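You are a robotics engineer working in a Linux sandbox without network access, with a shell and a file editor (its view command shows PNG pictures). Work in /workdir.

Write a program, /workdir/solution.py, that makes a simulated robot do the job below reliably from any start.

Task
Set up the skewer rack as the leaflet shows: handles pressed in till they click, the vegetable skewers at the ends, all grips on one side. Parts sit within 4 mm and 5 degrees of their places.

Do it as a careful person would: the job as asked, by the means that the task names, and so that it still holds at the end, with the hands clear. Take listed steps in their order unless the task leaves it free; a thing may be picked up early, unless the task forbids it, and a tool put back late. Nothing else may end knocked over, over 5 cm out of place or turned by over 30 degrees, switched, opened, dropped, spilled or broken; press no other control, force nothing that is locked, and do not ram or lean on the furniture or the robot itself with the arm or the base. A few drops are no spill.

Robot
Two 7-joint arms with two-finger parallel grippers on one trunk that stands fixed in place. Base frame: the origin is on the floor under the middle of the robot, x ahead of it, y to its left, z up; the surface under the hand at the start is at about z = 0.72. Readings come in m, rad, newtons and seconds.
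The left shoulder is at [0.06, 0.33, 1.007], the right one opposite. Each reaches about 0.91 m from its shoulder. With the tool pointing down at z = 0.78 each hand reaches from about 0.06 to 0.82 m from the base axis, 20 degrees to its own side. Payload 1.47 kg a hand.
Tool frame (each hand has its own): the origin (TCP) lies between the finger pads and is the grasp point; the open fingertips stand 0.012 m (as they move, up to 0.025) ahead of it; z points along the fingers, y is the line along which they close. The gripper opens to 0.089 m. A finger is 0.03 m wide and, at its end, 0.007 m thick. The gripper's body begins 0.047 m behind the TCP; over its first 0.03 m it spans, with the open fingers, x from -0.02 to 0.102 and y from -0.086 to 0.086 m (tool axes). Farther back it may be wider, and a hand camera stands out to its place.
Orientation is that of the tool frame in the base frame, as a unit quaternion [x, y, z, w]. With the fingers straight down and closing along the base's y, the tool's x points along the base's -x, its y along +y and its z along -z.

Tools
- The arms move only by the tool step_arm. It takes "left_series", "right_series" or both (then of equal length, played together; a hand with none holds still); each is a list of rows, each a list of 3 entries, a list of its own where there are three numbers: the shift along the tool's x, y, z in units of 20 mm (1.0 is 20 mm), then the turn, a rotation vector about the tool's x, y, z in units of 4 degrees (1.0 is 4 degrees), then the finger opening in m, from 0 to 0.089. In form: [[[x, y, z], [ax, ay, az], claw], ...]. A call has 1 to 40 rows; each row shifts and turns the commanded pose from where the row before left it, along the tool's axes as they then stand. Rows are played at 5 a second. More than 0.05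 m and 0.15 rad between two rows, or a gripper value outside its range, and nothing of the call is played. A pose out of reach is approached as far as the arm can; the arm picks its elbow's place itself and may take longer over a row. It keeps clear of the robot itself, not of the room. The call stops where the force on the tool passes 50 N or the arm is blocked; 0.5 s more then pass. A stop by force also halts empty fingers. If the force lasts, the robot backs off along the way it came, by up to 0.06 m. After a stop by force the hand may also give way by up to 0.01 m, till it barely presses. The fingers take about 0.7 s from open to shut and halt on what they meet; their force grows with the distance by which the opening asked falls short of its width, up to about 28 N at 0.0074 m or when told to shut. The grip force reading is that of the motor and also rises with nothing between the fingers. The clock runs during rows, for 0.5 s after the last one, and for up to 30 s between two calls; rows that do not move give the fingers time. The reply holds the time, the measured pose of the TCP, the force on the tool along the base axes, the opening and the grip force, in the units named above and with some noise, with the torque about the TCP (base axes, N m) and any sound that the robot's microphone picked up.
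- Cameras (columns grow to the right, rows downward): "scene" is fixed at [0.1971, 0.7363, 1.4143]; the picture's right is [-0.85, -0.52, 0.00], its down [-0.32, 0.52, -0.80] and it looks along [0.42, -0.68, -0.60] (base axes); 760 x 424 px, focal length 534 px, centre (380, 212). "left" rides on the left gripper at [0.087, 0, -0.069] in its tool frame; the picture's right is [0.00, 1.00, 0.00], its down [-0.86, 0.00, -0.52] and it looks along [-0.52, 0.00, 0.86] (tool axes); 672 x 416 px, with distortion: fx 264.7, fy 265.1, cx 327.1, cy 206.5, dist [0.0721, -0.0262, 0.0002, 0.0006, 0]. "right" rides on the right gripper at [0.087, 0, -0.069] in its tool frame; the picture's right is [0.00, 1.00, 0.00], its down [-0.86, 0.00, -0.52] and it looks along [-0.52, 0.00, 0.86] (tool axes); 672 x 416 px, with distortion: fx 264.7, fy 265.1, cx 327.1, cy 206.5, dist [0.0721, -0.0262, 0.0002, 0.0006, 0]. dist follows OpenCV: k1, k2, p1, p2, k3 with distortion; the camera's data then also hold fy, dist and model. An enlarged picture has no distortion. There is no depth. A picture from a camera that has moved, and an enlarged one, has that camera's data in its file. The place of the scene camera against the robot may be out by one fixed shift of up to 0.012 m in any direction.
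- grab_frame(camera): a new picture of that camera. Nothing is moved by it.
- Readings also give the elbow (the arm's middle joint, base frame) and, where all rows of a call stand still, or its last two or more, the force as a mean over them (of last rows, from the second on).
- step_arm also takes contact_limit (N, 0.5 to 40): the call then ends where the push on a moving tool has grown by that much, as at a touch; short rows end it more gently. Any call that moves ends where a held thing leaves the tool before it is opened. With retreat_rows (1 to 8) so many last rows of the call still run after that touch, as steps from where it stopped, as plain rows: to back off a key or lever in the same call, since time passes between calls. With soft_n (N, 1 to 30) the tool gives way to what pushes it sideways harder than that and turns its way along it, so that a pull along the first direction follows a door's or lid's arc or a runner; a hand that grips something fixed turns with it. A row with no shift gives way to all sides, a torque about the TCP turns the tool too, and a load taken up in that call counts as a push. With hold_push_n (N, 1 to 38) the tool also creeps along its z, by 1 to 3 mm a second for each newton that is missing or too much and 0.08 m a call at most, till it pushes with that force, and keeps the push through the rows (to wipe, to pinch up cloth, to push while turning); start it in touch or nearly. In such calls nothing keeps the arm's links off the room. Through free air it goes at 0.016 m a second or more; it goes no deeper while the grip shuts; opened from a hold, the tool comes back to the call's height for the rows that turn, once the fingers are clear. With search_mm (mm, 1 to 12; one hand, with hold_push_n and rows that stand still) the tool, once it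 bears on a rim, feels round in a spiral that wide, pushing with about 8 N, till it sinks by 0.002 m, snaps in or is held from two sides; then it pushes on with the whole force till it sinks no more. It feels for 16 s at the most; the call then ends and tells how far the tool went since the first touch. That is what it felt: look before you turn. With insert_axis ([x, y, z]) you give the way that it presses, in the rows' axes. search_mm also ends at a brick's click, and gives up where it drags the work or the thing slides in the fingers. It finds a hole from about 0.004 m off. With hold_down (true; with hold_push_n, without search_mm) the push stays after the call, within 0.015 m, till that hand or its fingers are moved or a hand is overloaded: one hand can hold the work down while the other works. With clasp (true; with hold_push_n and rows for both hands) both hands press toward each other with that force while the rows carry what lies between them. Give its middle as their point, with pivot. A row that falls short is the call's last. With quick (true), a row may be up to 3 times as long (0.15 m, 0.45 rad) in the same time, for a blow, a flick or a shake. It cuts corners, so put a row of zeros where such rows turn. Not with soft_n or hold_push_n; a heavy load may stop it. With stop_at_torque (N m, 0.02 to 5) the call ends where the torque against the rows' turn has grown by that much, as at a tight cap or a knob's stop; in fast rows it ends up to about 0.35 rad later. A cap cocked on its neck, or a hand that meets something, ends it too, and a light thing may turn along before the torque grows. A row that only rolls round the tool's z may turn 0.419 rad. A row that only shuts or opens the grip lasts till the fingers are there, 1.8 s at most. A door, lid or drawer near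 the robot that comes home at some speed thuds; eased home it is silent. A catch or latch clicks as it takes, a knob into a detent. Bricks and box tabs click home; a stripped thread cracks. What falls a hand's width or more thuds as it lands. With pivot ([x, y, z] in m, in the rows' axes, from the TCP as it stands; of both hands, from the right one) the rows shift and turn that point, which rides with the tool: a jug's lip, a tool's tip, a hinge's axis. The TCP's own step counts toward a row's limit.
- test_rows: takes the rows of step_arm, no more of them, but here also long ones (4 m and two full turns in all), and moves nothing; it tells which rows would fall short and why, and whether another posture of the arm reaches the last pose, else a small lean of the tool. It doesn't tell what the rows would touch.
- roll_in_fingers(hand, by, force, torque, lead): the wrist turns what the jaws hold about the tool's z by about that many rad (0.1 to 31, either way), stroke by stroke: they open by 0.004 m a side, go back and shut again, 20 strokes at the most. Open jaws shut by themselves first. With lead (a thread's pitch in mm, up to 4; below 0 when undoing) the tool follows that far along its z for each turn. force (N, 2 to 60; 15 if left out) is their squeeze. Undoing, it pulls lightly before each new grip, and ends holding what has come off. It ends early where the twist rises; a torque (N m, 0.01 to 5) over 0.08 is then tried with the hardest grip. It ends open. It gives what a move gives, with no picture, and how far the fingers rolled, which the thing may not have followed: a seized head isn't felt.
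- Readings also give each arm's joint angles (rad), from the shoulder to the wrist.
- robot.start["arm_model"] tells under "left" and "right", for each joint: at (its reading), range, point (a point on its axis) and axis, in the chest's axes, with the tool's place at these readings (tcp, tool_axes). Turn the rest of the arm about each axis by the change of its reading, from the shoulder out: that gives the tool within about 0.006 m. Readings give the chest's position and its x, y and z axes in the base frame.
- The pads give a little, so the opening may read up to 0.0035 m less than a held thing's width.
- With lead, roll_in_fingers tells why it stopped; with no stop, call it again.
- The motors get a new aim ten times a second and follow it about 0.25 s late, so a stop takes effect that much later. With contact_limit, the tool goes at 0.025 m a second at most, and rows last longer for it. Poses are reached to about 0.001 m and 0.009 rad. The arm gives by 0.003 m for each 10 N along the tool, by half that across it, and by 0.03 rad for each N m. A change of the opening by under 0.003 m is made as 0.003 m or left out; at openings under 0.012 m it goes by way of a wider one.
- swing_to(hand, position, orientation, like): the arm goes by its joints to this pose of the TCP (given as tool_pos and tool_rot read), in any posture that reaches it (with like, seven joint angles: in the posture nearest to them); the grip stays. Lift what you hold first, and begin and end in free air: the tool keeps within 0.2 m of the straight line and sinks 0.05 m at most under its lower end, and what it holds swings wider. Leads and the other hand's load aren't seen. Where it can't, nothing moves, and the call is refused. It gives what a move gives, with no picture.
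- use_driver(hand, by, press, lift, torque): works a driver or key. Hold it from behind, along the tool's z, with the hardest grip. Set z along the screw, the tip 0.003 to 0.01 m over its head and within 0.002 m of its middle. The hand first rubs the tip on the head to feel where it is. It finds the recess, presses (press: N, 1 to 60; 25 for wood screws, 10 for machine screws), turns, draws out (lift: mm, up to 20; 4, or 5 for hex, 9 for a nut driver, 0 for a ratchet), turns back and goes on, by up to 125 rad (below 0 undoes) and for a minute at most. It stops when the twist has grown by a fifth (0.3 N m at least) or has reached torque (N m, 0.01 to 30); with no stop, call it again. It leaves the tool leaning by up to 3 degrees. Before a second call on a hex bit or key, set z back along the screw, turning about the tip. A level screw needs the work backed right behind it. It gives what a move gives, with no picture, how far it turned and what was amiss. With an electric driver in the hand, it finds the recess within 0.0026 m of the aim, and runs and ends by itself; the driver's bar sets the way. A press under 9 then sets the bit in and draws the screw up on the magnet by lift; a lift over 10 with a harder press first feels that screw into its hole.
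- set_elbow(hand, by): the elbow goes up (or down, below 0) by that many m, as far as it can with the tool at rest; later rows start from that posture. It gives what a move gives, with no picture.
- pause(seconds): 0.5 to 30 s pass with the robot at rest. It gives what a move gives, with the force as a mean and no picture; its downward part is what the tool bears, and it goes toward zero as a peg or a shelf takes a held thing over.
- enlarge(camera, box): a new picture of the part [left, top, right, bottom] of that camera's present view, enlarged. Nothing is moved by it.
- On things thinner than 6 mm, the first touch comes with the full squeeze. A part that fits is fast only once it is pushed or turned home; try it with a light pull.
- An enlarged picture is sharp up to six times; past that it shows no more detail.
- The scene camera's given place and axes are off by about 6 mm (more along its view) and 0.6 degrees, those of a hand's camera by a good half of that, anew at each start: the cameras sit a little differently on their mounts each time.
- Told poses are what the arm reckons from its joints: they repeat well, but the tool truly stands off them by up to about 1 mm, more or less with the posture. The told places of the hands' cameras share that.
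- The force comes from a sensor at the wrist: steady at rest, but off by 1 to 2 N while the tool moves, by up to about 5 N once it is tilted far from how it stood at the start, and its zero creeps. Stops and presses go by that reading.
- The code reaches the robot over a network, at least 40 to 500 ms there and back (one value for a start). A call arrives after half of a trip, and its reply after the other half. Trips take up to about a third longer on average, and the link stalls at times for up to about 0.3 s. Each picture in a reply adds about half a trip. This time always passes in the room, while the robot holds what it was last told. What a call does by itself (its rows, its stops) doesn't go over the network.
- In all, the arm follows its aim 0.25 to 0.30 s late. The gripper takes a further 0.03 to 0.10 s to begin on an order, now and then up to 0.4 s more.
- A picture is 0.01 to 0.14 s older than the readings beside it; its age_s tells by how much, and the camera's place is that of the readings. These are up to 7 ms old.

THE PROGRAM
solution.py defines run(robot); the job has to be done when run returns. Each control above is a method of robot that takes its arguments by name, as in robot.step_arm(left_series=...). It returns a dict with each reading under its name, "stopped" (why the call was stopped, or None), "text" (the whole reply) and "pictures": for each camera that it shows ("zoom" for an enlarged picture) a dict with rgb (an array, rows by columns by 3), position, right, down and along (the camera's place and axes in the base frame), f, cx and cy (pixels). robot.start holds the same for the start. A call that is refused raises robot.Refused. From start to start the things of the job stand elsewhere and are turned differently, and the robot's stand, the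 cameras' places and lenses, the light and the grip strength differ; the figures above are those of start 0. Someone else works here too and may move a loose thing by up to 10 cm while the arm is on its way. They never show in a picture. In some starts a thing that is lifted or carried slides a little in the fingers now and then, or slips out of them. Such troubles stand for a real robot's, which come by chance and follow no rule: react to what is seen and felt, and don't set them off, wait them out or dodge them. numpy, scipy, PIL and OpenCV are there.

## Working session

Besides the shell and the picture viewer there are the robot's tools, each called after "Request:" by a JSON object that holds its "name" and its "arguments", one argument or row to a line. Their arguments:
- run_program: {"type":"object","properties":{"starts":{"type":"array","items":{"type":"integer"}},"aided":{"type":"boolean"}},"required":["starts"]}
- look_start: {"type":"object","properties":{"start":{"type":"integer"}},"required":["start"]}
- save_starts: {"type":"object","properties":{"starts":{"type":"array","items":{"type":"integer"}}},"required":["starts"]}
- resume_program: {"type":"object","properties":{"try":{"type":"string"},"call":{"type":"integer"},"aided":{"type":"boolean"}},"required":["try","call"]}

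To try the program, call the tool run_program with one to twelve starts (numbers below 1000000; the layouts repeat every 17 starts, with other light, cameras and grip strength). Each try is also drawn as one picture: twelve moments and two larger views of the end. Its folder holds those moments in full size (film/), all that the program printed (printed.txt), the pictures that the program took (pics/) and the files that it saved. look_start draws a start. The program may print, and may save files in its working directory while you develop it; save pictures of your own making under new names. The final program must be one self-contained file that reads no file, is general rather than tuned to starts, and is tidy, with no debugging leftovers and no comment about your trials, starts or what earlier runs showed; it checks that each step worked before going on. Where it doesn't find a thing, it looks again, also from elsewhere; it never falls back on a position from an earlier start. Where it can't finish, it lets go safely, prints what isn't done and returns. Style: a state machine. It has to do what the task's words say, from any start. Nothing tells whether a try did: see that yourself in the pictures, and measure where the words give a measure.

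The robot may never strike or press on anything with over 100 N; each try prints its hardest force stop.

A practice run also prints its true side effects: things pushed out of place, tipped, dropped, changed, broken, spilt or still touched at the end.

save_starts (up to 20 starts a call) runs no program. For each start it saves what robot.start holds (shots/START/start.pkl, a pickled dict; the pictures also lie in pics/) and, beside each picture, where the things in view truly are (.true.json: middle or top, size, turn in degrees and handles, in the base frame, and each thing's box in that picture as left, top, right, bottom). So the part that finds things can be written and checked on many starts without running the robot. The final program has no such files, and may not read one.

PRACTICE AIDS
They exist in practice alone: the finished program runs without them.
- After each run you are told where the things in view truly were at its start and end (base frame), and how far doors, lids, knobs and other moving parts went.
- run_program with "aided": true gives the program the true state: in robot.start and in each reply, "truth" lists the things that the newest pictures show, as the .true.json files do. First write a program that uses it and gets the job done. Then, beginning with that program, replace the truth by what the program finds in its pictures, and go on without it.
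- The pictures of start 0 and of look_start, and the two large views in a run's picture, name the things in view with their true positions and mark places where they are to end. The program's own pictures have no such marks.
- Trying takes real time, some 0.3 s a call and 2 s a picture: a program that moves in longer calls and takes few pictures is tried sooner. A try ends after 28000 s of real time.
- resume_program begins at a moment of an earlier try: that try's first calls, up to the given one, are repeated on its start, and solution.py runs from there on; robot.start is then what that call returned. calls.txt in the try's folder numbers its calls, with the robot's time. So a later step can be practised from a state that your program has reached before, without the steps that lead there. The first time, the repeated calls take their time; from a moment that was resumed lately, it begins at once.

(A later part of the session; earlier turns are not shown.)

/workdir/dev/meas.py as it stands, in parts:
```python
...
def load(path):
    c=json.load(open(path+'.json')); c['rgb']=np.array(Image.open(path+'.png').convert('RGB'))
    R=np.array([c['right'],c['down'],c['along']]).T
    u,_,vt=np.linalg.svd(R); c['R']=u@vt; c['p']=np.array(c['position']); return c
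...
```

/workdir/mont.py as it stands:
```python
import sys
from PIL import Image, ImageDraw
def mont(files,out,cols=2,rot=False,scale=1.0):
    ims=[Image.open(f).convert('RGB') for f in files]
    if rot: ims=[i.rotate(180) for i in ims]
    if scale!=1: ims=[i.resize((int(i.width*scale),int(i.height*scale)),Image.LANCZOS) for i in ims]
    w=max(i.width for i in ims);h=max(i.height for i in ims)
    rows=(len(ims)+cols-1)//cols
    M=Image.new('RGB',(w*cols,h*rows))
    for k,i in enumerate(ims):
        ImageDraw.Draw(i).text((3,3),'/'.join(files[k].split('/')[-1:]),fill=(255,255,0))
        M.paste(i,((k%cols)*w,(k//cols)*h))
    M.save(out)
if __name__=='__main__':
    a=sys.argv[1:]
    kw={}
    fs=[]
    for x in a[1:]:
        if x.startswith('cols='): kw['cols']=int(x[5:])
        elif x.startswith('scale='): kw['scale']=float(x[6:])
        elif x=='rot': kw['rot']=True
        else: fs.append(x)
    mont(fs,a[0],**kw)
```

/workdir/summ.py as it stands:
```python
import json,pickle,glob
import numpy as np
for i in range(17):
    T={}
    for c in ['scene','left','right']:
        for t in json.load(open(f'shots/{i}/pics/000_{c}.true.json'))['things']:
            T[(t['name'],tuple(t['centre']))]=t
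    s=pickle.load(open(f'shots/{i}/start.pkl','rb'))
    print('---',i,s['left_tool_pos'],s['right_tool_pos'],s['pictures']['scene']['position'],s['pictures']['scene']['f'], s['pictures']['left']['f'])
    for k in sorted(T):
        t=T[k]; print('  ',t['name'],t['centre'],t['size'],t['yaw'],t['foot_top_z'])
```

```bash
cd /workdir && python summ.py | head -150; cat dev/t.py | head -150
```

```text
--- 0 [0.4406, 0.1414, 1.0347] [0.4099, -0.2145, 1.0393] [0.1971 0.7363 1.4143] 533.8 264.7
   drip pan [0.749, 0.352, 0.733] [0.204, 0.116, 0.026] -87.0 [0.72, 0.746]
   lamb skewer [0.553, -0.401, 0.737] [0.024, 0.222, 0.024] -95.0 [0.725, 0.749]
   lamb skewer [0.56, -0.319, 0.737] [0.024, 0.222, 0.024] -93.0 [0.725, 0.749]
   lamb skewer [0.563, -0.278, 0.737] [0.024, 0.222, 0.024] -94.0 [0.725, 0.749]
   lamb skewer [0.569, -0.196, 0.737] [0.024, 0.222, 0.024] -95.0 [0.725, 0.749]
   notched rail [0.565, 0.329, 0.756] [0.216, 0.003, 0.06] -84.0 [0.726, 0.786]
   notched rail [0.62, 0.335, 0.756] [0.216, 0.003, 0.06] -84.0 [0.726, 0.786]
   rack handle [0.501, 0.382, 0.765] [0.016, 0.072, 0.076] 6.0 [0.727, 0.803]
   rack handle [0.514, 0.263, 0.765] [0.016, 0.072, 0.076] 6.0 [0.727, 0.803]
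   rail holder [0.563, 0.329, 0.73] [0.232, 0.14, 0.02] -84.0 [0.72, 0.74]
   skewer platter [0.564, -0.299, 0.725] [0.262, 0.25, 0.01] -94.0 [0.72, 0.73]
   skewer rack base [0.687, 0.015, 0.731] [0.28, 0.164, 0.022] -76.0 [0.72, 0.742]
   vegetable skewer [0.556, -0.36, 0.737] [0.024, 0.222, 0.024] -94.0 [0.725, 0.749]
   vegetable skewer [0.566, -0.238, 0.737] [0.024, 0.222, 0.024] -93.0 [0.725, 0.749]
--- 1 [0.4429, 0.1325, 1.0483] [0.4079, -0.2194, 1.0377] [0.1769 0.6276 1.458 ] 582.5 264.7
   drip pan [0.856, 0.258, 0.733] [0.204, 0.116, 0.026] 6.0 [0.72, 0.746]
   lamb skewer [0.55, -0.244, 0.737] [0.024, 0.222, 0.024] -83.0 [0.725, 0.749]
   lamb skewer [0.561, -0.326, 0.737] [0.024, 0.222, 0.024] -82.0 [0.725, 0.749]
   lamb skewer [0.566, -0.367, 0.737] [0.024, 0.222, 0.024] -81.0 [0.725, 0.749]
   lamb skewer [0.577, -0.447, 0.737] [0.024, 0.222, 0.024] -83.0 [0.725, 0.749]
   notched rail [0.499, 0.264, 0.756] [0.216, 0.003, 0.06] -86.0 [0.726, 0.786]
   notched rail [0.554, 0.268, 0.756] [0.216, 0.003, 0.06] -86.0 [0.726, 0.786]
   rack handle [0.437, 0.321, 0.765] [0.016, 0.072, 0.076] 4.0 [0.727, 0.803]
   rack handle [0.445, 0.201, 0.765] [0.016, 0.072, 0.076] 4.0 [0.727, 0.803]
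   rail holder [0.497, 0.264, 0.73] [0.232, 0.14, 0.02] -86.0 [0.72, 0.74]
   skewer platter [0.567, -0.346, 0.725] [0.262, 0.25, 0.01] -82.0 [0.72, 0.73]
   skewer rack base [0.502, -0.018, 0.731] [0.28, 0.164, 0.022] -155.0 [0.72, 0.742]
   vegetable skewer [0.556, -0.285, 0.737] [0.024, 0.222, 0.024] -81.0 [0.725, 0.749]
   vegetable skewer [0.572, -0.407, 0.737] [0.024, 0.222, 0.024] -82.0 [0.725, 0.749]
--- 2 [0.4504, 0.1082, 1.0379] [0.5198, -0.308, 0.9678] [ 0.4071 -0.5518  1.651 ] 418.7 264.7
   drip pan [0.683, 0.325, 0.733] [0.204, 0.116, 0.026] -80.0 [0.72, 0.746]
   lamb skewer [0.646, -0.213, 0.737] [0.024, 0.222, 0.024] -89.0 [0.725, 0.749]
   lamb skewer [0.649, -0.295, 0.737] [0.024, 0.222, 0.024] -87.0 [0.725, 0.749]
   lamb skewer [0.65, -0.336, 0.737] [0.024, 0.222, 0.024] -87.0 [0.725, 0.749]
   lamb skewer [0.654, -0.418, 0.737] [0.024, 0.222, 0.024] -88.0 [0.725, 0.749]
   notched rail [0.48, 0.301, 0.756] [0.216, 0.003, 0.06] -91.0 [0.726, 0.786]
   notched rail [0.535, 0.3, 0.756] [0.216, 0.003, 0.06] -91.0 [0.726, 0.786]
   rack handle [0.42, 0.243, 0.765] [0.016, 0.072, 0.076] -1.0 [0.727, 0.803]
   rack handle [0.423, 0.362, 0.765] [0.016, 0.072, 0.076] -1.0 [0.727, 0.803]
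   rail holder [0.478, 0.301, 0.73] [0.232, 0.14, 0.02] -91.0 [0.72, 0.74]
   skewer platter [0.653, -0.315, 0.725] [0.262, 0.25, 0.01] -88.0 [0.72, 0.73]
   skewer rack base [0.555, 0.016, 0.731] [0.28, 0.164, 0.022] 149.0 [0.72, 0.742]
   vegetable skewer [0.647, -0.254, 0.737] [0.024, 0.222, 0.024] -87.0 [0.725, 0.749]
   vegetable skewer [0.652, -0.377, 0.737] [0.024, 0.222, 0.024] -88.0 [0.725, 0.749]
--- 3 [0.6178, 0.1732, 0.9689] [0.3902, -0.2496, 1.0715] [-0.0779 -0.7178  2.2576] 582.5 264.7
   drip pan [0.697, 0.304, 0.733] [0.204, 0.116, 0.026] -92.0 [0.72, 0.746]
   lamb skewer [0.679, -0.412, 0.737] [0.024, 0.222, 0.024] -92.0 [0.725, 0.749]
   lamb skewer [0.682, -0.33, 0.737] [0.024, 0.222, 0.024] -91.0 [0.725, 0.749]
   lamb skewer [0.683, -0.289, 0.737] [0.024, 0.222, 0.024] -91.0 [0.725, 0.749]
   lamb skewer [0.686, -0.207, 0.737] [0.024, 0.222, 0.024] -93.0 [0.725, 0.749]
   notched rail [0.527, 0.315, 0.756] [0.216, 0.003, 0.06] -101.0 [0.726, 0.786]
   notched rail [0.581, 0.304, 0.756] [0.216, 0.003, 0.06] -101.0 [0.726, 0.786]
   press lid [0.55, 0.51, 0.737] [0.055, 0.055, 0.034] -90.0 [0.72, 0.754]
   press spindle [0.66, 0.52, 0.772] [0.026, 0.026, 0.094] -90.0 [0.725, 0.819]
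   rack handle [0.459, 0.267, 0.765] [0.016, 0.072, 0.076] -11.0 [0.727, 0.803]
   rack handle [0.482, 0.385, 0.765] [0.016, 0.072, 0.076] -11.0 [0.727, 0.803]
   rail holder [0.525, 0.315, 0.73] [0.232, 0.14, 0.02] -101.0 [0.72, 0.74]
   skewer rack base [0.588, 0.036, 0.731] [0.28, 0.164, 0.022] 157.0 [0.72, 0.742]
   skewer rack leaflet [0.932, 0.145, 0.838] [0.42, 0.235, 0.236] -90.0 [0.72, 0.956]
   vegetable skewer [0.681, -0.371, 0.737] [0.024, 0.222, 0.024] -92.0 [0.725, 0.749]
   vegetable skewer [0.685, -0.248, 0.737] [0.024, 0.222, 0.024] -91.0 [0.725, 0.749]
--- 4 [0.4217, 0.1901, 1.0451] [0.4304, -0.2363, 1.0711] [0.2834 0.84   1.435 ] 517.1 264.7
   drip pan [0.772, 0.437, 0.733] [0.204, 0.116, 0.026] 0.0 [0.72, 0.746]
   lamb skewer [0.625, -0.152, 0.737] [0.024, 0.222, 0.024] -89.0 [0.725, 0.749]
   lamb skewer [0.628, -0.234, 0.737] [0.024, 0.222, 0.024] -87.0 [0.725, 0.749]
   lamb skewer [0.63, -0.275, 0.737] [0.024, 0.222, 0.024] -87.0 [0.725, 0.749]
   lamb skewer [0.634, -0.357, 0.737] [0.024, 0.222, 0.024] -88.0 [0.725, 0.749]
   notched rail [0.489, 0.335, 0.756] [0.216, 0.003, 0.06] -112.0 [0.726, 0.786]
   notched rail [0.54, 0.314, 0.756] [0.216, 0.003, 0.06] -112.0 [0.726, 0.786]
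   rack handle [0.413, 0.301, 0.765] [0.016, 0.072, 0.076] -22.0 [0.727, 0.803]
   rack handle [0.458, 0.412, 0.765] [0.016, 0.072, 0.076] -22.0 [0.727, 0.803]
   rail holder [0.487, 0.335, 0.73] [0.232, 0.14, 0.02] -112.0 [0.72, 0.74]
   skewer platter [0.632, -0.254, 0.725] [0.262, 0.25, 0.01] -88.0 [0.72, 0.73]
   skewer rack base [0.521, 0.028, 0.731] [0.28, 0.164, 0.022] -165.0 [0.72, 0.742]
   vegetable skewer [0.627, -0.193, 0.737] [0.024, 0.222, 0.024] -87.0 [0.725, 0.749]
   vegetable skewer [0.632, -0.316, 0.737] [0.024, 0.222, 0.024] -88.0 [0.725, 0.749]
--- 5 [0.4408, 0.1411, 1.0445] [0.4145, -0.2056, 1.0181] [0.3624 0.8374 1.4165] 582.5 264.7
   drip pan [0.791, 0.33, 0.733] [0.204, 0.116, 0.026] -124.0 [0.72, 0.746]
   lamb skewer [0.522, -0.145, 0.737] [0.024, 0.222, 0.024] -88.0 [0.725, 0.749]
   lamb skewer [0.527, -0.227, 0.737] [0.024, 0.222, 0.024] -86.0 [0.725, 0.749]
   lamb skewer [0.529, -0.268, 0.737] [0.024, 0.222, 0.024] -86.0 [0.725, 0.749]
   lamb skewer [0.534, -0.35, 0.737] [0.024, 0.222, 0.024] -87.0 [0.725, 0.749]
   notched rail [0.459, 0.26, 0.756] [0.216, 0.003, 0.06] -83.0 [0.726, 0.786]
   notched rail [0.513, 0.266, 0.756] [0.216, 0.003, 0.06] -83.0 [0.726, 0.786]
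   rack handle [0.394, 0.313, 0.765] [0.016, 0.072, 0.076] 7.0 [0.727, 0.803]
   rack handle [0.408, 0.193, 0.765] [0.016, 0.072, 0.076] 7.0 [0.727, 0.803]
   rail holder [0.457, 0.259, 0.73] [0.232, 0.14, 0.02] -83.0 [0.72, 0.74]
   skewer platter [0.531, -0.247, 0.725] [0.262, 0.25, 0.01] -87.0 [0.72, 0.73]
   skewer rack base [0.574, 0.02, 0.731] [0.28, 0.164, 0.022] 173.0 [0.72, 0.742]
   vegetable skewer [0.525, -0.186, 0.737] [0.024, 0.222, 0.024] -86.0 [0.725, 0.749]
   vegetable skewer [0.532, -0.309, 0.737] [0.024, 0.222, 0.024] -87.0 [0.725, 0.749]
--- 6 [0.3754, 0.1116, 1.0679] [0.4231, -0.1872, 1.0247] [0.3596 0.7978 1.4508] 517.7 264.7
   drip pan [0.757, 0.35, 0.733] [0.204, 0.116, 0.026] -119.0 [0.72, 0.746]
   lamb skewer [0.653, -0.353, 0.737] [0.024, 0.222, 0.024] -93.0 [0.725, 0.749]
   lamb skewer [0.657, -0.271, 0.737] [0.024, 0.222, 0.024] -91.0 [0.725, 0.749]
   lamb skewer [0.658, -0.23, 0.737] [0.024, 0.222, 0.024] -92.0 [0.725, 0.749]
   lamb skewer [0.662, -0.148, 0.737] [0.024, 0.222, 0.024] -93.0 [0.725, 0.749]
   notched rail [0.496, 0.32, 0.756] [0.216, 0.003, 0.06] -54.0 [0.726, 0.786]
   notched rail [0.541, 0.352, 0.756] [0.216, 0.003, 0.06] -54.0 [0.726, 0.786]
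   rack handle [0.414, 0.335, 0.765] [0.016, 0.072, 0.076] 36.0 [0.727, 0.803]
   rack handle [0.484, 0.238, 0.765] [0.016, 0.072, 0.076] 36.0 [0.727, 0.803]
   rail holder [0.495, 0.319, 0.73] [0.232, 0.14, 0.02] -54.0 [0.72, 0.74]
   skewer platter [0.661, -0.251, 0.725] [0.262, 0.25, 0.01] -92.0 [0.72, 0.73]
   skewer rack base [0.663, 0.044, 0.731] [0.28, 0.164, 0.022] 162.0 [0.72, 0.742]
   vegetable skewer [0.655, -0.312, 0.737] [0.024, 0.222, 0.024] -92.0 [0.725, 0.749]
   vegetable skewer [0.66, -0.189, 0.737] [0.024, 0.222, 0.024] -91.0 [0.725, 0.749]
--- 7 [0.4537, 0.2382, 1.0492] [0.6158, -0.2086, 0.9825] [0.4197 1.0533 1.7099] 582.5 264.7
   drip pan [0.844, 0.36, 0.733] [0.204, 0.116, 0.026] -161.0 [0.72, 0.746]
   lamb skewer [0.693, -0.121, 0.737] [0.024, 0.222, 0.024] -83.0 [0.725, 0.749]
   lamb skewer [0.705, -0.203, 0.737] [0.024, 0.222, 0.024] -81.0 [0.725, 0.749]
   lamb skewer [0.711, -0.243, 0.737] [0.024, 0.222, 0.024] -81.0 [0.725, 0.749]
   lamb skewer [0.723, -0.324, 0.737] [0.024, 0.222, 0.024] -82.0 [0.725, 0.749]
   notched rail [0.626, 0.306, 0.756] [0.216, 0.003, 0.06] -80.0 [0.726, 0.786]
   notched rail [0.68, 0.316, 0.756] [0.216, 0.003, 0.06] -80.0 [0.726, 0.786]
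   rack handle [0.559, 0.356, 0.765] [0.016, 0.072, 0.076] 10.0 [0.727, 0.803]
   rack handle [0.579, 0.238, 0.765] [0.016, 0.072, 0.076] 10.0 [0.727, 0.803]
   rail holder [0.624, 0.306, 0.73] [0.232, 0.14, 0.02] -80.0 [0.72, 0.74]
   skewer platter [0.711, -0.223, 0.725] [0.262, 0.25, 0.01] -82.0 [0.72, 0.73]
   skewer rack base [0.601, 0.059, 0.731] [0.28, 0.164, 0.022] 174.0 [0.72, 0.742]
   vegetable skewer [0.7, -0.162, 0.737] [0.024, 0.222, 0.024] -81.0 [0.725, 0.749]
   vegetable skewer [0.717, -0.284, 0.737] [0.024, 0.222, 0.024] -82.0 [0.725, 0.749]
--- 8 [0.4089, 0.2168, 1.0718] [0.4392, -0.1446, 1.0507] [0.2554 0.691  1.4405] 483.1 264.7
   drip pan [0.715, 0.331, 0.733] [0.204, 0.116, 0.026] -83.0 [0.72, 0.746]
   lamb skewer [0.624, -0.333, 0.737] [0.024, 0.222, 0.024] -94.0 [0.725, 0.749]
   lamb skewer [0.628, -0.251, 0.737] [0.024, 0.222, 0.024] -92.0 [0.725, 0.749]
   lamb skewer [0.631, -0.21, 0.737] [0.024, 0.222, 0.024] -93.0 [0.725, 0.749]
   lamb skewer [0.635, -0.128, 0.737] [0.024, 0.222, 0.024] -94.0 [0.725, 0.749]
   notched rail [0.536, 0.356, 0.756] [0.216, 0.003, 0.06] -77.0 [0.726, 0.786]
   notched rail [0.59, 0.369, 0.756] [0.216, 0.003, 0.06] -77.0 [0.726, 0.786]
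   rack handle [0.466, 0.402, 0.765] [0.016, 0.072, 0.076] 13.0 [0.727, 0.803]
   rack handle [0.493, 0.285, 0.765] [0.016, 0.072, 0.076] 13.0 [0.727, 0.803]
   rail holder [0.534, 0.356, 0.73] [0.232, 0.14, 0.02] -77.0 [0.72, 0.74]
   skewer platter [0.632, -0.23, 0.725] [0.262, 0.25, 0.01] -93.0 [0.72, 0.73]
   skewer rack base [0.585, 0.06, 0.731] [0.28, 0.164, 0.022] 27.0 [0.72, 0.742]
   vegetable skewer [0.626, -0.292, 0.737] [0.024, 0.222, 0.024] -93.0 [0.725, 0.749]
   vegetable skewer [0.633, -0.169, 0.737] [0.024, 0.222, 0.024] -92.0 [0.725, 0.749]
--- 9 [0.3842, 0.0759, 1.0644] [0.3083, -0.6439, 1.0387] [ 0.1424 -1.0479  1.8663] 582.5 264.7
   drip pan [0.874, 0.315, 0.733] [0.204, 0.116, 0.026] -154.0 [0.72, 0.746]
   lamb skewer [0.699, -0.472, 0.737] [0.024, 0.222, 0.024] -92.0 [0.725, 0.749]
   lamb skewer [0.701, -0.391, 0.737] [0.024, 0.222, 0.024] -90.0 [0.725, 0.749]
   lamb skewer [0.702, -0.349, 0.737] [0.024, 0.222, 0.024] -91.0 [0.725, 0.749]
   lamb skewer [0.704, -0.267, 0.737] [0.024, 0.222, 0.024] -92.0 [0.725, 0.749]
   notched rail [0.549, 0.282, 0.756] [0.216, 0.003, 0.06] -69.0 [0.726, 0.786]
   notched rail [0.6, 0.302, 0.756] [0.216, 0.003, 0.06] -69.0 [0.726, 0.786]
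   rack handle [0.473, 0.316, 0.765] [0.016, 0.072, 0.076] 21.0 [0.727, 0.803]
   rack handle [0.517, 0.205, 0.765] [0.016, 0.072, 0.076] 21.0 [0.727, 0.803]
   rail holder [0.547, 0.281, 0.73] [0.232, 0.14, 0.02] -69.0 [0.72, 0.74]
   skewer rack base [0.67, -0.017, 0.731] [0.28, 0.164, 0.022] 91.0 [0.72, 0.742]
   vegetable skewer [0.7, -0.431, 0.737] [0.024, 0.222, 0.024] -91.0 [0.725, 0.749]
import io,contextlib
def run(robot):
    L=Arm(robot,'left'); R=Arm(robot,'right')
    rng=np.random.default_rng(0)
    def q(f,*a,**k):
        with contextlib.redirect_stdout(io.StringIO()): return f(*a,**k)
    q(R.go,[0.35,-0.45,1.04],0)
    q(L.go,[0.55,0.05,0.85],90,0)
    def err(): return np.r_[(L.p-L.cp)*1000,np.degrees(Rot.from_matrix(L.R@L.cR.T).as_rotvec())]
    t0=time.time()
    for name,step,still in [('fast',0.04,0),('fast+still2',0.04,2),('fast+still6',0.04,6),('mid+2',0.008,2),('slow+2',0.002,2)]:
        E=[]
        for k in range(7):
            p=np.array([0.55,0.05,0.85])+rng.uniform(-0.012,0.012,3); y=90+rng.uniform(-3,3)
            q(L.go,p,y,step=step,still=still); E.append(err())
        E=np.array(E); print(name,'mean',np.round(E.mean(0),2),'sd',np.round(E.std(0),2),'max',np.round(abs(E).max(0),2))
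    print(time.time()-t0,L.rep['t'])
    for amp in (0.002,0.004):
      E=[]
      for k in range(7):
        p=np.array([0.55,0.05,0.85])+rng.uniform(-0.012,0.012,3); y=90+rng.uniform(-3,3)
        q(L.go,p+[0,0,amp],y,step=0.04,still=1); q(L.go,p,y,still=2); E.append(err())
      E=np.array(E); print('dip',amp,'mean',np.round(E.mean(0),2),'sd',np.round(E.std(0),2),'max',np.round(abs(E).max(0),2))
    for d in (0.3,0.3,0.3,0.3,0.3,-0.3,-0.3,-0.3,-0.3,-0.3):
        q(L.go,None,L.yaw+d,still=2); print(d,np.round(err(),2),L.rep['left_joint angles'])
    for k in range(6):
        q(L.go,L.cp-[0,0,0.003],still=2); print('z',np.round(err(),2),L.rep['left_joint angles'])
    print(robot.test_rows(left_series=[[[0,-20,0],[0,0,0],0.05]])['text'])
    try: print(robot.test_rows(left_series=[[[0,20,0],[0,0,0],0.05]]).keys())
    except Exception as e: print(e)
```

```bash
cd /workdir && python - <<'E'
import json,pickle
for i in range(17):
    T={}
    for c in ['scene','left','right']:
        for t in json.load(open(f'shots/{i}/pics/000_{c}.true.json'))['things']:
            T[(t['name'],tuple(t['centre']))]=t
    s=pickle.load(open(f'shots/{i}/start.pkl','rb'))
    def g(n):
        return [(tuple(t['centre'][:2]),t['yaw']) for k,t in sorted(T.items()) if n in k[0]]
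    print(i,'L',s['left_tool_pos'],'R',s['right_tool_pos'],'base',g('rack base'),'pan',g('drip'),'hold',g('holder'),'veg',g('veget'),'leaf',g('leaflet'),[ (k[0],k[1][:2]) for k in T if not any(w in k[0] for w in ['skewer','rail','handle','drip'])])
print(json.load(open('shots/0/pics/000_scene.true.json'))['things'][0])
print(json.load(open('shots/0/pics/000_scene.true.json')).keys())
s=pickle.load(open('shots/0/start.pkl','rb')); print(s.keys()); print(s['arm_model']['left']); print({k:v for k,v in s['pictures']['left'].items() if k!='rgb'})
E
```

```text
0 L [0.4406, 0.1414, 1.0347] R [0.4099, -0.2145, 1.0393] base [((0.687, 0.015), -76.0)] pan [((0.749, 0.352), -87.0)] hold [((0.563, 0.329), -84.0)] veg [((0.556, -0.36), -94.0), ((0.566, -0.238), -93.0)] leaf [] []
1 L [0.4429, 0.1325, 1.0483] R [0.4079, -0.2194, 1.0377] base [((0.502, -0.018), -155.0)] pan [((0.856, 0.258), 6.0)] hold [((0.497, 0.264), -86.0)] veg [((0.556, -0.285), -81.0), ((0.572, -0.407), -82.0)] leaf [] []
2 L [0.4504, 0.1082, 1.0379] R [0.5198, -0.308, 0.9678] base [((0.555, 0.016), 149.0)] pan [((0.683, 0.325), -80.0)] hold [((0.478, 0.301), -91.0)] veg [((0.647, -0.254), -87.0), ((0.652, -0.377), -88.0)] leaf [] []
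3 L [0.6178, 0.1732, 0.9689] R [0.3902, -0.2496, 1.0715] base [((0.588, 0.036), 157.0)] pan [((0.697, 0.304), -92.0)] hold [((0.525, 0.315), -101.0)] veg [((0.681, -0.371), -92.0), ((0.685, -0.248), -91.0)] leaf [((0.932, 0.145), -90.0)] [('press spindle', (0.66, 0.52)), ('press lid', (0.55, 0.51))]
4 L [0.4217, 0.1901, 1.0451] R [0.4304, -0.2363, 1.0711] base [((0.521, 0.028), -165.0)] pan [((0.772, 0.437), 0.0)] hold [((0.487, 0.335), -112.0)] veg [((0.627, -0.193), -87.0), ((0.632, -0.316), -88.0)] leaf [] []
5 L [0.4408, 0.1411, 1.0445] R [0.4145, -0.2056, 1.0181] base [((0.574, 0.02), 173.0)] pan [((0.791, 0.33), -124.0)] hold [((0.457, 0.259), -83.0)] veg [((0.525, -0.186), -86.0), ((0.532, -0.309), -87.0)] leaf [] []
6 L [0.3754, 0.1116, 1.0679] R [0.4231, -0.1872, 1.0247] base [((0.663, 0.044), 162.0)] pan [((0.757, 0.35), -119.0)] hold [((0.495, 0.319), -54.0)] veg [((0.655, -0.312), -92.0), ((0.66, -0.189), -91.0)] leaf [] []
7 L [0.4537, 0.2382, 1.0492] R [0.6158, -0.2086, 0.9825] base [((0.601, 0.059), 174.0)] pan [((0.844, 0.36), -161.0)] hold [((0.624, 0.306), -80.0)] veg [((0.7, -0.162), -81.0), ((0.717, -0.284), -82.0)] leaf [] []
8 L [0.4089, 0.2168, 1.0718] R [0.4392, -0.1446, 1.0507] base [((0.585, 0.06), 27.0)] pan [((0.715, 0.331), -83.0)] hold [((0.534, 0.356), -77.0)] veg [((0.626, -0.292), -93.0), ((0.633, -0.169), -92.0)] leaf [] []
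9 L [0.3842, 0.0759, 1.0644] R [0.3083, -0.6439, 1.0387] base [((0.67, -0.017), 91.0)] pan [((0.874, 0.315), -154.0)] hold [((0.547, 0.281), -69.0)] veg [((0.7, -0.431), -91.0), ((0.703, -0.309), -90.0)] leaf [] []
10 L [0.4461, 0.1236, 1.0152] R [0.5201, -0.1941, 0.9815] base [((0.524, 0.035), 0.0)] pan [((0.801, 0.237), -92.0)] hold [((0.593, 0.273), -84.0)] veg [((0.623, -0.294), -92.0), ((0.627, -0.172), -91.0)] leaf [] []
11 L [0.4772, 0.2595, 0.9832] R [0.438, -0.1496, 1.0207] base [((0.704, 0.076), 170.0)] pan [((0.799, 0.349), -54.0)] hold [((0.531, 0.346), -108.0)] veg [((0.631, -0.278), -103.0), ((0.658, -0.158), -102.0)] leaf [] [('press lid', (0.65, 0.56))]
12 L [0.4136, 0.2079, 1.0288] R [0.4151, -0.2028, 1.0709] base [((0.588, 0.051), -174.0)] pan [((0.73, 0.301), -86.0)] hold [((0.518, 0.308), -69.0)] veg [((0.652, -0.159), -86.0), ((0.657, -0.282), -87.0)] leaf [] [('press lid', (0.55, 0.51))]
13 L [0.4213, 0.1922, 1.0632] R [0.4164, -0.2022, 1.0595] base [((0.519, 0.074), 41.0)] pan [((0.881, 0.415), 16.0)] hold [((0.641, 0.392), -98.0)] veg [((0.684, -0.187), -79.0), ((0.705, -0.308), -80.0)] leaf [] []
14 L [0.4258, 0.1813, 1.0603] R [0.4447, -0.1278, 1.0111] base [((0.653, 0.072), 11.0)] pan [((0.883, 0.417), 136.0)] hold [((0.48, 0.394), -69.0)] veg [((0.672, -0.139), -86.0), ((0.677, -0.262), -87.0)] leaf [] []
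15 L [0.4294, 0.1727, 1.0712] R [0.4636, -0.2327, 0.9895] base [((0.678, 0.085), 173.0)] pan [((0.755, 0.347), -79.0)] hold [((0.547, 0.362), -68.0)] veg [((0.67, -0.262), -95.0), ((0.681, -0.139), -94.0)] leaf [] []
16 L [0.4297, 0.1721, 1.0387] R [0.3905, -0.2483, 1.0714] base [((0.591, 0.023), 168.0)] pan [((0.782, 0.296), -77.0)] hold [((0.583, 0.319), -105.0)] veg [((0.659, -0.224), -64.0), ((0.712, -0.335), -65.0)] leaf [] []
{'name': 'skewer rack base', 'centre': [0.687, 0.015, 0.731], 'size': [0.28, 0.164, 0.022], 'yaw': -76.0, 'tilt': 0, 'foot_top_z': [0.72, 0.742], 'box': [312, 176, 422, 269]}
dict_keys(['time_s', 'things'])
dict_keys(['stopped', 'text', 't', 'left_tool_pos', 'left_tool_rot', 'left_wrist_force', 'left_ft_torque', 'left_width', 'left_finger_force', 'left_joint angles', 'left_elbow', 'right_tool_pos', 'right_tool_rot', 'right_wrist_force', 'right_ft_torque', 'right_width', 'right_finger_force', 'right_joint angles', 'right_elbow', 'chest position', 'chest axes', 'pictures', 'arm_model'])
{'at': [0.70564, -0.18832, -0.2248, 2.04256, -0.04416, 1.28264, -2.6447], 'range': [[-3.05433, 3.05433], [-2.02458, 2.05949], [-3.05433, 3.05433], [-0.05236, 3.15905], [-3.05433, 3.05433], [-1.65806, 3.10669], [-3.05433, 3.05433]], 'point': [[0.06, 0.33, 0.0], [0.06, 0.33, 0.0], [0.0182, 0.3656, 0.2878], [0.0641, 0.3419, 0.2974], [0.3737, 0.1778, 0.2744], [0.3737, 0.1778, 0.2744], [0.4406, 0.1415, 0.1775]], 'axis': [[0.0, 0.0, -1.0], [0.6486, 0.7612, 0.0], [0.1425, -0.1214, -0.9823], [0.4655, 0.884, -0.0417], [-0.8428, 0.4572, 0.2838], [0.477, 0.8789, 0.0006], [-0.0006, -0.0004, 1.0]], 'slides': [False, False, False, False, False, False, False], 'tcp': [0.4406, 0.1416, 0.0277], 'tool_axes': [[-1.0, 0.0003, -0.0006], [0.0003, 1.0, 0.0004], [0.0006, 0.0004, -1.0]]}
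{'position': array([0.3538, 0.1412, 1.1038]), 'right': array([0.0015, 1.    , 0.002 ]), 'down': array([ 0.8559, -0.0022,  0.517 ]), 'along': array([ 0.517 ,  0.0009, -0.8559]), 'f': 264.7, 'cx': 327.1, 'cy': 206.5, 'fy': 265.1, 'dist': array([ 0.0721, -0.0262,  0.0002,  0.0006,  0.    ]), 'model': 'radial', 'age_s': 0.041}
```

```bash
cd /workdir && ls runs/003_start10/pics runs/004_start10/pics runs/005_start10/pics | grep png | tr '\n' ' '; cat runs/005_start10/printed.txt | cut -c1-220 | head -120
```

```text
000_left.png 000_right.png 000_scene.png 005_zoom.png 008_zoom.png 012_zoom.png 013_zoom.png 014_zoom.png 015_zoom.png 016_zoom.png 020_zoom.png 024_zoom.png 027_zoom.png 028_zoom.png 029_zoom.png 030_zoom.png 031_zoom.png 036_zoom.png 040_zoom.png 041_zoom.png 042_zoom.png 044_zoom.png 045_zoom.png 046_zoom.png 049_zoom.png 050_zoom.png 051_zoom.png 053_zoom.png 054_zoom.png 055_zoom.png 058_zoom.png 059_zoom.png 060_zoom.png 062_zoom.png 063_zoom.png 064_zoom.png 068_left.png 070_left.png 072_left.png 075_left.png 112_zoom.png 113_zoom.png 114_zoom.png 116_zoom.png 117_zoom.png 118_zoom.png 120_zoom.png 121_zoom.png 122_zoom.png 125_zoom.png 126_zoom.png 127_zoom.png 129_zoom.png 130_zoom.png 131_zoom.png 000_left.png 000_right.png 000_scene.png 046_left.png 047_zoom.png 048_zoom.png 052_zoom.png 053_zoom.png 054_zoom.png 057_zoom.png 058_zoom.png 059_zoom.png 064_scene.png 065_zoom.png 066_right.png 068_scene.png 069_zoom.png 070_right.png 000_left.png 000_right.png 000_scene.png 008_left.png 009_zoom.png 010_scene.png 014_left.png 015_zoom.png 016_scene.png 019_left.png 021_zoom.png 022_scene.png 025_left.png 026_zoom.png 027_scene.png 033_left.png 034_zoom.png 035_scene.png 039_left.png 040_zoom.png 041_scene.png 047_left.png 048_zoom.png 049_scene.png 055_left.png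 056_zoom.png 057_scene.png 061_left.png 062_zoom.png 063_scene.png 069_left.png 070_zoom.png 071_scene.png 077_left.png 078_zoom.png 079_scene.png 082_left.png 083_zoom.png 084_scene.png 087_scene.png 098_left.png 099_zoom.png 100_scene.png 103_left.png 104_zoom.png 105_scene.png 111_left.png 112_zoom.png 113_scene.png 116_left.png 117_zoom.png 118_scene.png 121_scene.png 131_left.png 132_zoom.png 133_scene.png 136_left.png 137_zoom.png 138_scene.png 142_right.png 145_right.png 147_right.png 152_right.png 153_zoom.png 156_right.png 160_right.png 161_zoom.png 165_right.png 167_right.png 169_right.png 174_right.png 175_zoom.png 178_right.png 181_right.png 182_zoom.png 192_left.png 193_zoom.png 194_scene.png  r [ 0.3488 -0.4499  1.0398] [0. 0. 0.] err [-1.2  0.1 -0.2] [ 0.   -0.34  0.  ] F [-0.1, -0.1, 0.0] T [0.01, -0.01, 0.0] w 0.0889 0.0 t 2.3  
 l [0.7449 0.2396 0.8492] [88.  0.  0.] err [-0.1  0.6 -0.8] [-0.24 -0.08 -0.06] F [-0.1, -0.2, -0.1] T [0.04, -0.02, -0.01] w 0.0198 0.0 t 5.7  
 l [0.7455 0.2395 0.7586] [88.  0.  0.] err [ 0.5  0.5 -0.4] [-0.09 -0.24  0.11] F [-0.1, 0.1, 0.3] T [-0.01, -0.02, 0.0] w 0.0198 0.0 t 8.2  
grip l [0.7459 0.2393 0.7596] [88.  0.  0.] err [0.9 0.3 0.6] [ 0.4  -0.25 -0.06] F [-0.6, 0.7, 1.4] T [-0.01, -0.26, 0.05] w 0.0034 25.7 t 9.9  
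lift l [0.7449 0.2386 0.8597] [88.  0.  0.] err [-0.1 -0.4 -0.3] [-0.33 -0.16  0.11] F [-0.2, -0.2, -2.1] T [0.02, 0.08, 0.0] w 0.0027 25.3 t 12.6  
   TRUE drip pan [0.8, 0.236, 0.829] -92.0 5 [0.81, 0.847]
 l [0.5255 0.0916 0.8601] [0. 0. 0.] err [ 0.5 -0.2  0.1] [ 0.   -0.11 -0.11] F [-0.1, -0.3, -1.8] T [0.14, -0.04, -0.01] w 0.0027 25.1 t 17.2  
 l [0.5245 0.0925 0.7991] [0. 0. 0.] err [-0.5  0.7 -0.9] [ 0.   -0.11 -0.11] F [-0.2, 0.0, -2.1] T [0.1, -0.03, 0.0] w 0.0027 25.6 t 18.9  
   TRUE drip pan [0.524, 0.037, 0.768] -180.0 5 [0.75, 0.787]
down l [0.5251 0.0915 0.7705] [0. 0. 0.] err [ 0.1 -0.3 15.5] [ 0.57 -0.23 -0.11] F [0.0, -0.9, 0.1] T [-0.06, -0.09, -0.03] w 0.003 25.1 t 22.9 stopped in row 13 (left hand): the force on the tool changed by as much as 
 l [0.525  0.0915 0.7706] [0. 0. 0.] err [ 0.  -0.3  0.1] [ 0.46 -0.23 -0.23] F [-0.8, -0.1, 0.5] T [-0.11, -0.23, -0.06] w 0.003 25.0 t 24.4  
   TRUE drip pan [0.524, 0.036, 0.743] -180.0 2 [0.728, 0.758]
 l [0.5251 0.0913 0.7697] [0. 0. 0.] err [ 0.1 -0.5 -0.8] [ 0.   -0.11 -0.23] F [0.0, 0.0, -0.3] T [0.0, -0.01, 0.0] w 0.0148 0.1 t 26.8  
 l [0.5249 0.0924 0.8597] [0. 0. 0.] err [-0.1  0.6 -0.3] [ 0.   -0.11 -0.23] F [0.1, 0.0, -0.7] T [0.0, 0.01, -0.01] w 0.0148 0.0 t 28.7  
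   TRUE drip pan [0.524, 0.036, 0.741] -180.0 0 [0.728, 0.754]
 l [0.6506 0.2789 0.8789] [95.8  0.   0. ] err [-0.3  0.1 -1.1] [-0.08  0.08  0.21] F [-0.1, -0.5, -0.2] T [0.07, -0.03, -0.01] w 0.0247 0.1 t 32.9  
 l [0.6509 0.279  0.7841] [95.8  0.   0. ] err [-0.   0.2 -0.9] [-0.09  0.08 -0.2 ] F [-0.5, -0.2, -0.3] T [0.03, -0.07, 0.0] w 0.0247 0.0 t 35.4  
grip l [0.6505 0.2789 0.7842] [95.8  0.   0. ] err [-0.4  0.1 -0.8] [-0.25  0.07  0.12] F [-1.5, -0.5, 0.4] T [0.28, 0.09, -0.07] w 0.003 25.5 t 37.1  
lift l [0.6512 0.2787 0.8786] [95.8  0.   0. ] err [ 0.3 -0.1 -1.4] [-0.08  0.08 -0.11] F [-0.3, -0.4, -3.1] T [0.06, -0.05, -0.01] w 0.0027 25.5 t 39.8  
   TRUE notched rail [0.595, 0.273, 0.756] -84.0 0 [0.726, 0.786]
   TRUE notched rail [0.651, 0.278, 0.851] -84.0 0 [0.82, 0.881]
   TRUE rail holder [0.593, 0.273, 0.73] -84.0 0 [0.72, 0.74]
 l [ 0.5244 -0.0365  0.879 ] [0. 0. 0.] err [-0.6 -0.3 -1. ] [-0.11 -0.11  0.  ] F [-0.3, -0.1, -3.0] T [0.02, -0.05, 0.0] w 0.0027 25.5 t 44.2  
 l [ 0.5242 -0.0362  0.8047] [0. 0. 0.] err [-0.8 -0.  -1.3] [-0.11 -0.11 -0.11] F [-0.2, -0.6, -2.9] T [0.1, -0.04, 0.0] w 0.0027 25.5 t 45.9  
   TRUE notched rail [0.595, 0.273, 0.756] -84.0 0 [0.726, 0.786]
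   TRUE notched rail [0.524, -0.036, 0.777] -180.0 0 [0.746, 0.807]
   TRUE rail holder [0.593, 0.273, 0.73] -84.0 0 [0.72, 0.74]
down l [ 0.5246 -0.0364  0.786 ] [0. 0. 0.] err [-0.4 -0.2 11. ] [-0.11 -0.11  0.  ] F [-0.4, 0.0, -2.3] T [0.03, 0.04, -0.03] w 0.0027 25.6 t 49.1 stopped in row 9 (left hand): the force on the tool changed by as much a
 l [ 0.5248 -0.0364  0.7861] [0. 0. 0.] err [-0.2 -0.2  0.1] [-0.11 -0.11  0.  ] F [0.0, 0.0, -2.8] T [0.04, 0.02, -0.03] w 0.0027 25.4 t 50.8  
 l [ 0.5247 -0.0364  0.786 ] [0. 0. 0.] err [-0.3 -0.2  0. ] [-0.23 -0.11  0.  ] F [0.0, -0.3, 0.0] T [0.05, 0.0, 0.0] w 0.0201 0.0 t 52.5  
 l [ 0.5241 -0.0364  0.88  ] [0. 0. 0.] err [-0.9 -0.2  0. ] [-0.11 -0.11  0.  ] F [0.1, -0.3, -0.4] T [0.05, 0.02, 0.0] w 0.0201 0.0 t 54.6  
   TRUE notched rail [0.595, 0.273, 0.756] -84.0 0 [0.726, 0.786]
   TRUE notched rail [0.524, -0.036, 0.758] 180.0 0 [0.728, 0.788]
   TRUE rail holder [0.593, 0.273, 0.73] -84.0 0 [0.72, 0.74]
 l [0.5963 0.2725 0.8794] [95.8  0.   0. ] err [ 0.1 -0.7 -0.6] [-0.01  0.16  0.12] F [0.1, -0.4, -0.2] T [0.05, 0.01, 0.0] w 0.0247 0.0 t 58.8  
 l [0.5964 0.2731 0.7846] [95.8  0.   0. ] err [ 0.2 -0.1 -0.4] [0.16 0.01 0.21] F [-0.1, -0.2, 0.0] T [0.03, -0.02, -0.01] w 0.0247 0.1 t 61.3  
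grip l [0.596  0.2731 0.7845] [95.8  0.   0. ] err [-0.2 -0.1 -0.5] [-0.16 -0.01  0.21] F [-1.3, -0.2, 0.0] T [-0.02, 0.06, -0.03] w 0.0027 25.2 t 63.2  
lift l [0.5964 0.2735 0.8793] [95.8  0.   0. ] err [ 0.2  0.3 -0.7] [0.   0.   0.21] F [-0.1, -0.4, -3.4] T [0.06, -0.02, 0.0] w 0.0027 25.7 t 65.9  
   TRUE notched rail [0.596, 0.273, 0.851] -84.0 0 [0.821, 0.881]
   TRUE notched rail [0.524, -0.036, 0.758] 180.0 0 [0.728, 0.788]
   TRUE rail holder [0.593, 0.273, 0.73] -84.0 0 [0.72, 0.74]
 l [0.525  0.1056 0.8798] [0. 0. 0.] err [ 0.  -0.2 -0.2] [-0.11 -0.11 -0.34] F [0.0, -0.1, -2.7] T [0.01, 0.0, 0.0] w 0.0027 25.4 t 70.3  
 l [0.5244 0.1061 0.8061] [0. 0. 0.] err [-0.6  0.3  0.1] [-0.11  0.   -0.34] F [0.0, -0.1, -2.7] T [0.02, -0.01, 0.01] w 0.0027 25.6 t 72.0  
   TRUE notched rail [0.524, 0.106, 0.778] -180.0 0 [0.747, 0.808]
   TRUE notched rail [0.524, -0.036, 0.758] 180.0 0 [0.728, 0.788]
   TRUE rail holder [0.593, 0.273, 0.73] -84.0 0 [0.72, 0.74]
down l [0.525  0.1059 0.7868] [0. 0. 0.] err [ 0.   0.1 11.8] [0. 0. 0.] F [-0.1, 0.1, -2.8] T [-0.04, -0.01, -0.01] w 0.0027 25.6 t 75.2 stopped in row 9 (left hand): the force on the tool changed by as much as was aske
 l [0.5251 0.1059 0.7868] [0. 0. 0.] err [0.1 0.1 0. ] [ 0.   -0.11  0.  ] F [-0.2, -0.4, -3.0] T [0.01, 0.0, -0.06] w 0.0027 25.5 t 76.6  
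 l [0.5251 0.1059 0.7867] [0. 0. 0.] err [ 0.1  0.1 -0.1] [ 0.   -0.11  0.  ] F [-0.2, -0.4, 0.0] T [0.06, -0.03, 0.0] w 0.0201 0.0 t 78.3  
 l [0.5242 0.106  0.8795] [0. 0. 0.] err [-0.8  0.2 -0.5] [ 0.   -0.11  0.  ] F [0.0, -0.1, -0.3] T [0.02, 0.0, -0.01] w 0.0201 0.0 t 80.4  
   TRUE notched rail [0.525, 0.106, 0.758] -180.0 0 [0.728, 0.788]
   TRUE notched rail [0.524, -0.036, 0.758] 180.0 0 [0.728, 0.788]
   TRUE rail holder [0.593, 0.273, 0.73] -84.0 0 [0.72, 0.74]
 l [0.5319 0.3274 0.8898] [95.8  0.   0. ] err [-0.5  0.4 -0.2] [0.08 0.08 0.05] F [-0.1, -0.2, -0.4] T [0.04, -0.02, 0.0] w 0.0399 0.1 t 84.6  
 l [0.5321 0.3274 0.7992] [95.8  0.   0. ] err [-0.3  0.4 -0.8] [0.08 0.09 0.12] F [0.3, -0.1, 0.0] T [0.02, 0.04, 0.01] w 0.0399 0.0 t 86.9  
grip l [0.5321 0.3274 0.7993] [95.8  0.   0. ] err [-0.3  0.4 -0.7] [0.08 0.09 0.12] F [0.0, -0.3, 0.0] T [0.05, -0.04, 0.01] w 0.0156 27.6 t 88.8  
lift l [0.5322 0.3276 0.8893] [95.8  0.   0. ] err [-0.2  0.6 -0.7] [0.08 0.09 0.12] F [0.0, -0.2, -0.6] T [0.04, 0.0, -0.01] w 0.0156 27.6 t 91.3  
   TRUE rack handle [0.532, 0.327, 0.855] 6.0 1 [0.817, 0.893]
   TRUE rack handle [0.543, 0.208, 0.765] 6.0 0 [0.727, 0.803]
 l [0.6517 0.0349 0.8891] [90.  0.  0.] err [-1.3  0.1 -0.9] [ 0.    0.16 -0.16] F [0.1, -0.4, -0.6] T [0.05, 0.01, 0.0] w 0.0156 28.0 t 94.7  
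 l [0.6523 0.0348 0.8193] [90.  0.  0.] err [-0.7  0.  -0.7] [ 0.    0.16 -0.16] F [-0.1, 0.1, -0.6] T [-0.01, -0.02, 0.0] w 0.0156 28.1 t 96.3  
   TRUE rack handle [0.652, 0.034, 0.785] 0.0 1 [0.747, 0.823]
   TRUE rack handle [0.543, 0.208, 0.765] 6.0 0 [0.727, 0.803]
down l [0.6527 0.0351 0.8026] [90.  0.  0.] err [-0.3  0.3  7.6] [ 0.    0.16 -0.16] F [0.1, -0.2, -0.2] T [0.0, -0.02, 0.0] w 0.0156 28.0 t 99.9 stopped in row 11 (left hand): the force on the tool changed by as much as
 l [0.6528 0.0352 0.8026] [90.  0.  0.] err [-0.2  0.4  0. ] [ 0.    0.16 -0.16] F [-0.3, -0.1, -0.2] T [0.02, -0.04, 0.0] w 0.0156 28.4 t 101.4  
   TRUE rack handle [0.652, 0.035, 0.769] 0.0 0 [0.731, 0.806]
   TRUE rack handle [0.543, 0.208, 0.765] 6.0 0 [0.727, 0.803]
press l [0.653  0.035  0.8025] [90.  0.  0.] err [0.  0.2 1.9] [ 0.    0.16 -0.  ] F [-1.3, 0.7, 2.7] T [0.01, 0.04, -0.03] w 0.0156 27.8 t 103.3  
press l [0.6532 0.0348 0.8024] [90.  0.  0.] err [0.2 0.  3.8] [-0.08  0.24  0.08] F [-3.3, 1.3, 5.5] T [0.07, 0.12, -0.08] w 0.0156 28.2 t 105.0  
press l [0.6534 0.0346 0.8025] [90.  0.  0.] err [ 0.4 -0.2  5.9] [-0.08  0.24  0.08] F [-4.2, 1.9, 8.3] T [0.11, 0.24, -0.08] w 0.0156 28.0 t 106.7  
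press l [0.6535 0.0345 0.8024] [90.  0.  0.] err [ 0.5 -0.3  7.8] [ 0.08  0.24 -0.  ] F [-4.3, 2.5, 10.6] T [0.11, 0.21, -0.07] w 0.0156 27.9 t 108.4  
press l [0.6549 0.0347 0.8017] [90.  0.  0.] err [ 1.9 -0.1  9.1] [ 0.24  0.24 -0.08] F [-3.8, 2.7, 12.1] T [0.11, 0.14, -0.03] w 0.0156 27.8 t 110.1  
press l [0.6552 0.0348 0.8014] [90.  0.  0.] err [ 2.2  0.  10.8] [ 0.49  0.32 -0.16] F [-2.3, 1.7, 14.2] T [0.11, 0.14, -0.01] w 0.0156 27.3 t 111.8  
press l [0.6545 0.0351 0.8011] [90.  0.  0.] err [ 1.5  0.3 12.5] [ 0.65  0.32 -0.  ] F [-8.7, 4.9, 17.8] T [0.09, -0.04, -0.07] w 0.0156 27.8 t 113.5  {'heard': 'snap'}
press l [0.6546 0.0351 0.8011] [90.  0.  0.] err [ 1.6  0.3 14.5] [ 0.57  0.41 -0.  ] F [-9.4, 5.6, 20.9] T [0.1, 0.11, -0.07] w 0.0156 28.2 t 115.2  
   TRUE rack handle [0.653, 0.035, 0.768] 0.0 2 [0.729, 0.806]
   TRUE rack handle [0.543, 0.208, 0.765] 6.0 0 [0.727, 0.803]
t: 115.2
left_tool_pos: [0.6546, 0.0351, 0.8011]
left_tool_rot: [0.707, -0.707, 0.006, -0.001]
left_wrist_force: [-9.4, 5.6, 20.9]
left_mean force: [-9.68, 5.56, 20.76]
left_ft_torque: [0.1, 0.11, -0.07]
left_width: 0.0156
left_finger_force: 28.2
left_joint angles: [0.625, 0.859, -0.244, 1.283, 0.218, 1.012, -1.223]
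left_elbow: [0.2751, 0.1909, 1.1598]
right_tool_pos: [0.3484, -0.4497, 1.04]
right_tool_rot: [0.0, 1.0, -0.001, 0.001]
right_wrist_force: [0.1, -0.1, 0.0]
right_mean force: [0.22, -0.03, 0.01]
right_ft_torque: [0.01, 0.01, -0.01]
right_width: 0.0889
right_finger_force: 0.1
right_joint angles: [-2.149, 1.112, 2.325, 2.281, -0.728, 1.747, -2.745]
right_elbow: [-0.043, -0.5579, 1.1691]
left joints allow a turn about the tool's z of: [2.269, -4.538]
chest position: [-0.0005, -0.0, 1.007]
chest axes: [[1.0, 0.0, 0.0007], [0.0, 1.0, -0.0001], [-0.0007, 0.0001, 1.0]]
 l [0.6531 0.0348 0.8008] [90.  0.  0.] err [ 0.1  0.  14.2] [ 0.81  0.32 -0.  ] F [0.3, -0.1, -0.2] T [0.02, 0.03, 0.0] w 0.0399 0.1 t 118.4  
 l [0.6527 0.035  0.889 ] [90.  0.  0.] err [-0.3  0.2 -1. ] [ 0.24 -0.08 -0.08] F [0.0, 0.0, -0.4] T [0.0, -0.01, 0.0] w 0.0399 0.0 t 120.5  
   TRUE rack handle [0.652, 0.035, 0.767] 0.0 0 [0.73, 0.805]
   TRUE rack handle [0.543, 0.208, 0.765] 6.0 0 [0.727, 0.803]
 l [0.5439 0.2075 0.889 ] [95.8  0.   0. ] err [-0.7 -0.1 -1. ] [0.08 0.09 0.12] F [0.0, -0.1, -0.1] T [0.02, 0.01, -0.01] w 0.0399 0.0 t 123.9  
 l [0.5448 0.207  0.7995] [95.8  0.   0. ] err [ 0.2 -0.6 -0.5] [0.08 0.09 0.12] F [0.1, 0.3, 0.0] T [-0.04, 0.01, 0.0] w 0.0399 0.1 t 126.2  
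grip l [0.5449 0.2071 0.7996] [95.8  0.   0. ] err [ 0.3 -0.5 -0.4] [0.07 0.25 0.12] F [0.3, -0.1, 0.2] T [0.01, -0.01, 0.0] w 0.0156 27.9 t 128.1  
lift l [0.5443 0.207  0.8895] [95.8  0.   0. ] err [-0.3 -0.6 -0.5] [0.08 0.09 0.12] F [-0.1, -0.1, -0.6] T [0.01, -0.03, -0.01] w 0.0156 27.7 t 130.6  
   TRUE rack handle [0.652, 0.035, 0.767] 0.0 0 [0.73, 0.805]
   TRUE rack handle [0.543, 0.208, 0.855] 6.0 2 [0.817, 0.893]
 l [0.3963 0.0347 0.889 ] [90.  0.  0.] err [-0.7 -0.1 -1. ] [-0.16  0.32  0.16] F [0.1, -0.2, -0.6] T [0.03, 0.01, 0.0] w 0.0156 28.0 t 133.6  
 l [0.3966 0.0342 0.8192] [90.  0.  0.] err [-0.4 -0.6 -0.8] [ 0.08 -0.08 -0.  ] F [-0.2, 0.1, -0.6] T [-0.02, -0.03, 0.0] w 0.0156 28.1 t 135.3  
   TRUE rack handle [0.652, 0.035, 0.767] 0.0 0 [0.73, 0.805]
   TRUE rack handle [0.396, 0.035, 0.785] 0.0 2 [0.747, 0.823]
down l [0.3973 0.0342 0.8025] [90.  0.  0.] err [ 0.3 -0.6  7.5] [ 0.08 -0.08 -0.  ] F [0.2, -0.2, 0.5] T [0.07, -0.02, 0.0] w 0.0156 27.3 t 138.8 stopped in row 11 (left hand): the force on the tool changed by as much a
 l [0.3974 0.0346 0.8024] [90.  0.  0.] err [ 0.4 -0.2 -0.1] [ 0.16 -0.    0.08] F [-0.3, -0.7, 1.9] T [-0.01, -0.02, 0.0] w 0.0156 28.0 t 141.1  
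   TRUE rack handle [0.652, 0.035, 0.767] 0.0 0 [0.73, 0.805]
   TRUE rack handle [0.397, 0.036, 0.769] 0.0 1 [0.73, 0.807]
press l [0.3972 0.0348 0.8023] [90.  0.  0.] err [0.2 0.  1.8] [ 0.16 -0.   -0.  ] F [0.7, 0.2, 4.6] T [0.04, -0.02, -0.01] w 0.0156 28.2 t 143.0  
press l [0.3972 0.0341 0.8024] [90.  0.  0.] err [ 0.2 -0.7  3.9] [ 0.16 -0.   -0.  ] F [-0.4, 1.0, 8.5] T [0.11, 0.01, 0.01] w 0.0156 28.0 t 144.7  
press l [0.3974 0.0342 0.8023] [90.  0.  0.] err [ 0.4 -0.6  5.8] [ 0.16 -0.   -0.  ] F [-1.4, 1.5, 12.2] T [0.09, 0.08, -0.01] w 0.0156 28.0 t 146.4  
```

```bash
cd /workdir && P=runs/003_start10/pics; Q=runs/005_start10/pics; python mont.py v/a.png cols=2 $P/068_left.png $P/070_left.png $P/072_left.png $P/075_left.png $Q/192_left.png $Q/194_scene.png; python mont.py v/b.png cols=2 $Q/014_left.png $Q/039_left.png $Q/082_left.png $Q/152_right.png $Q/160_right.png $Q/181_right.png
```

```text
(no output)
```

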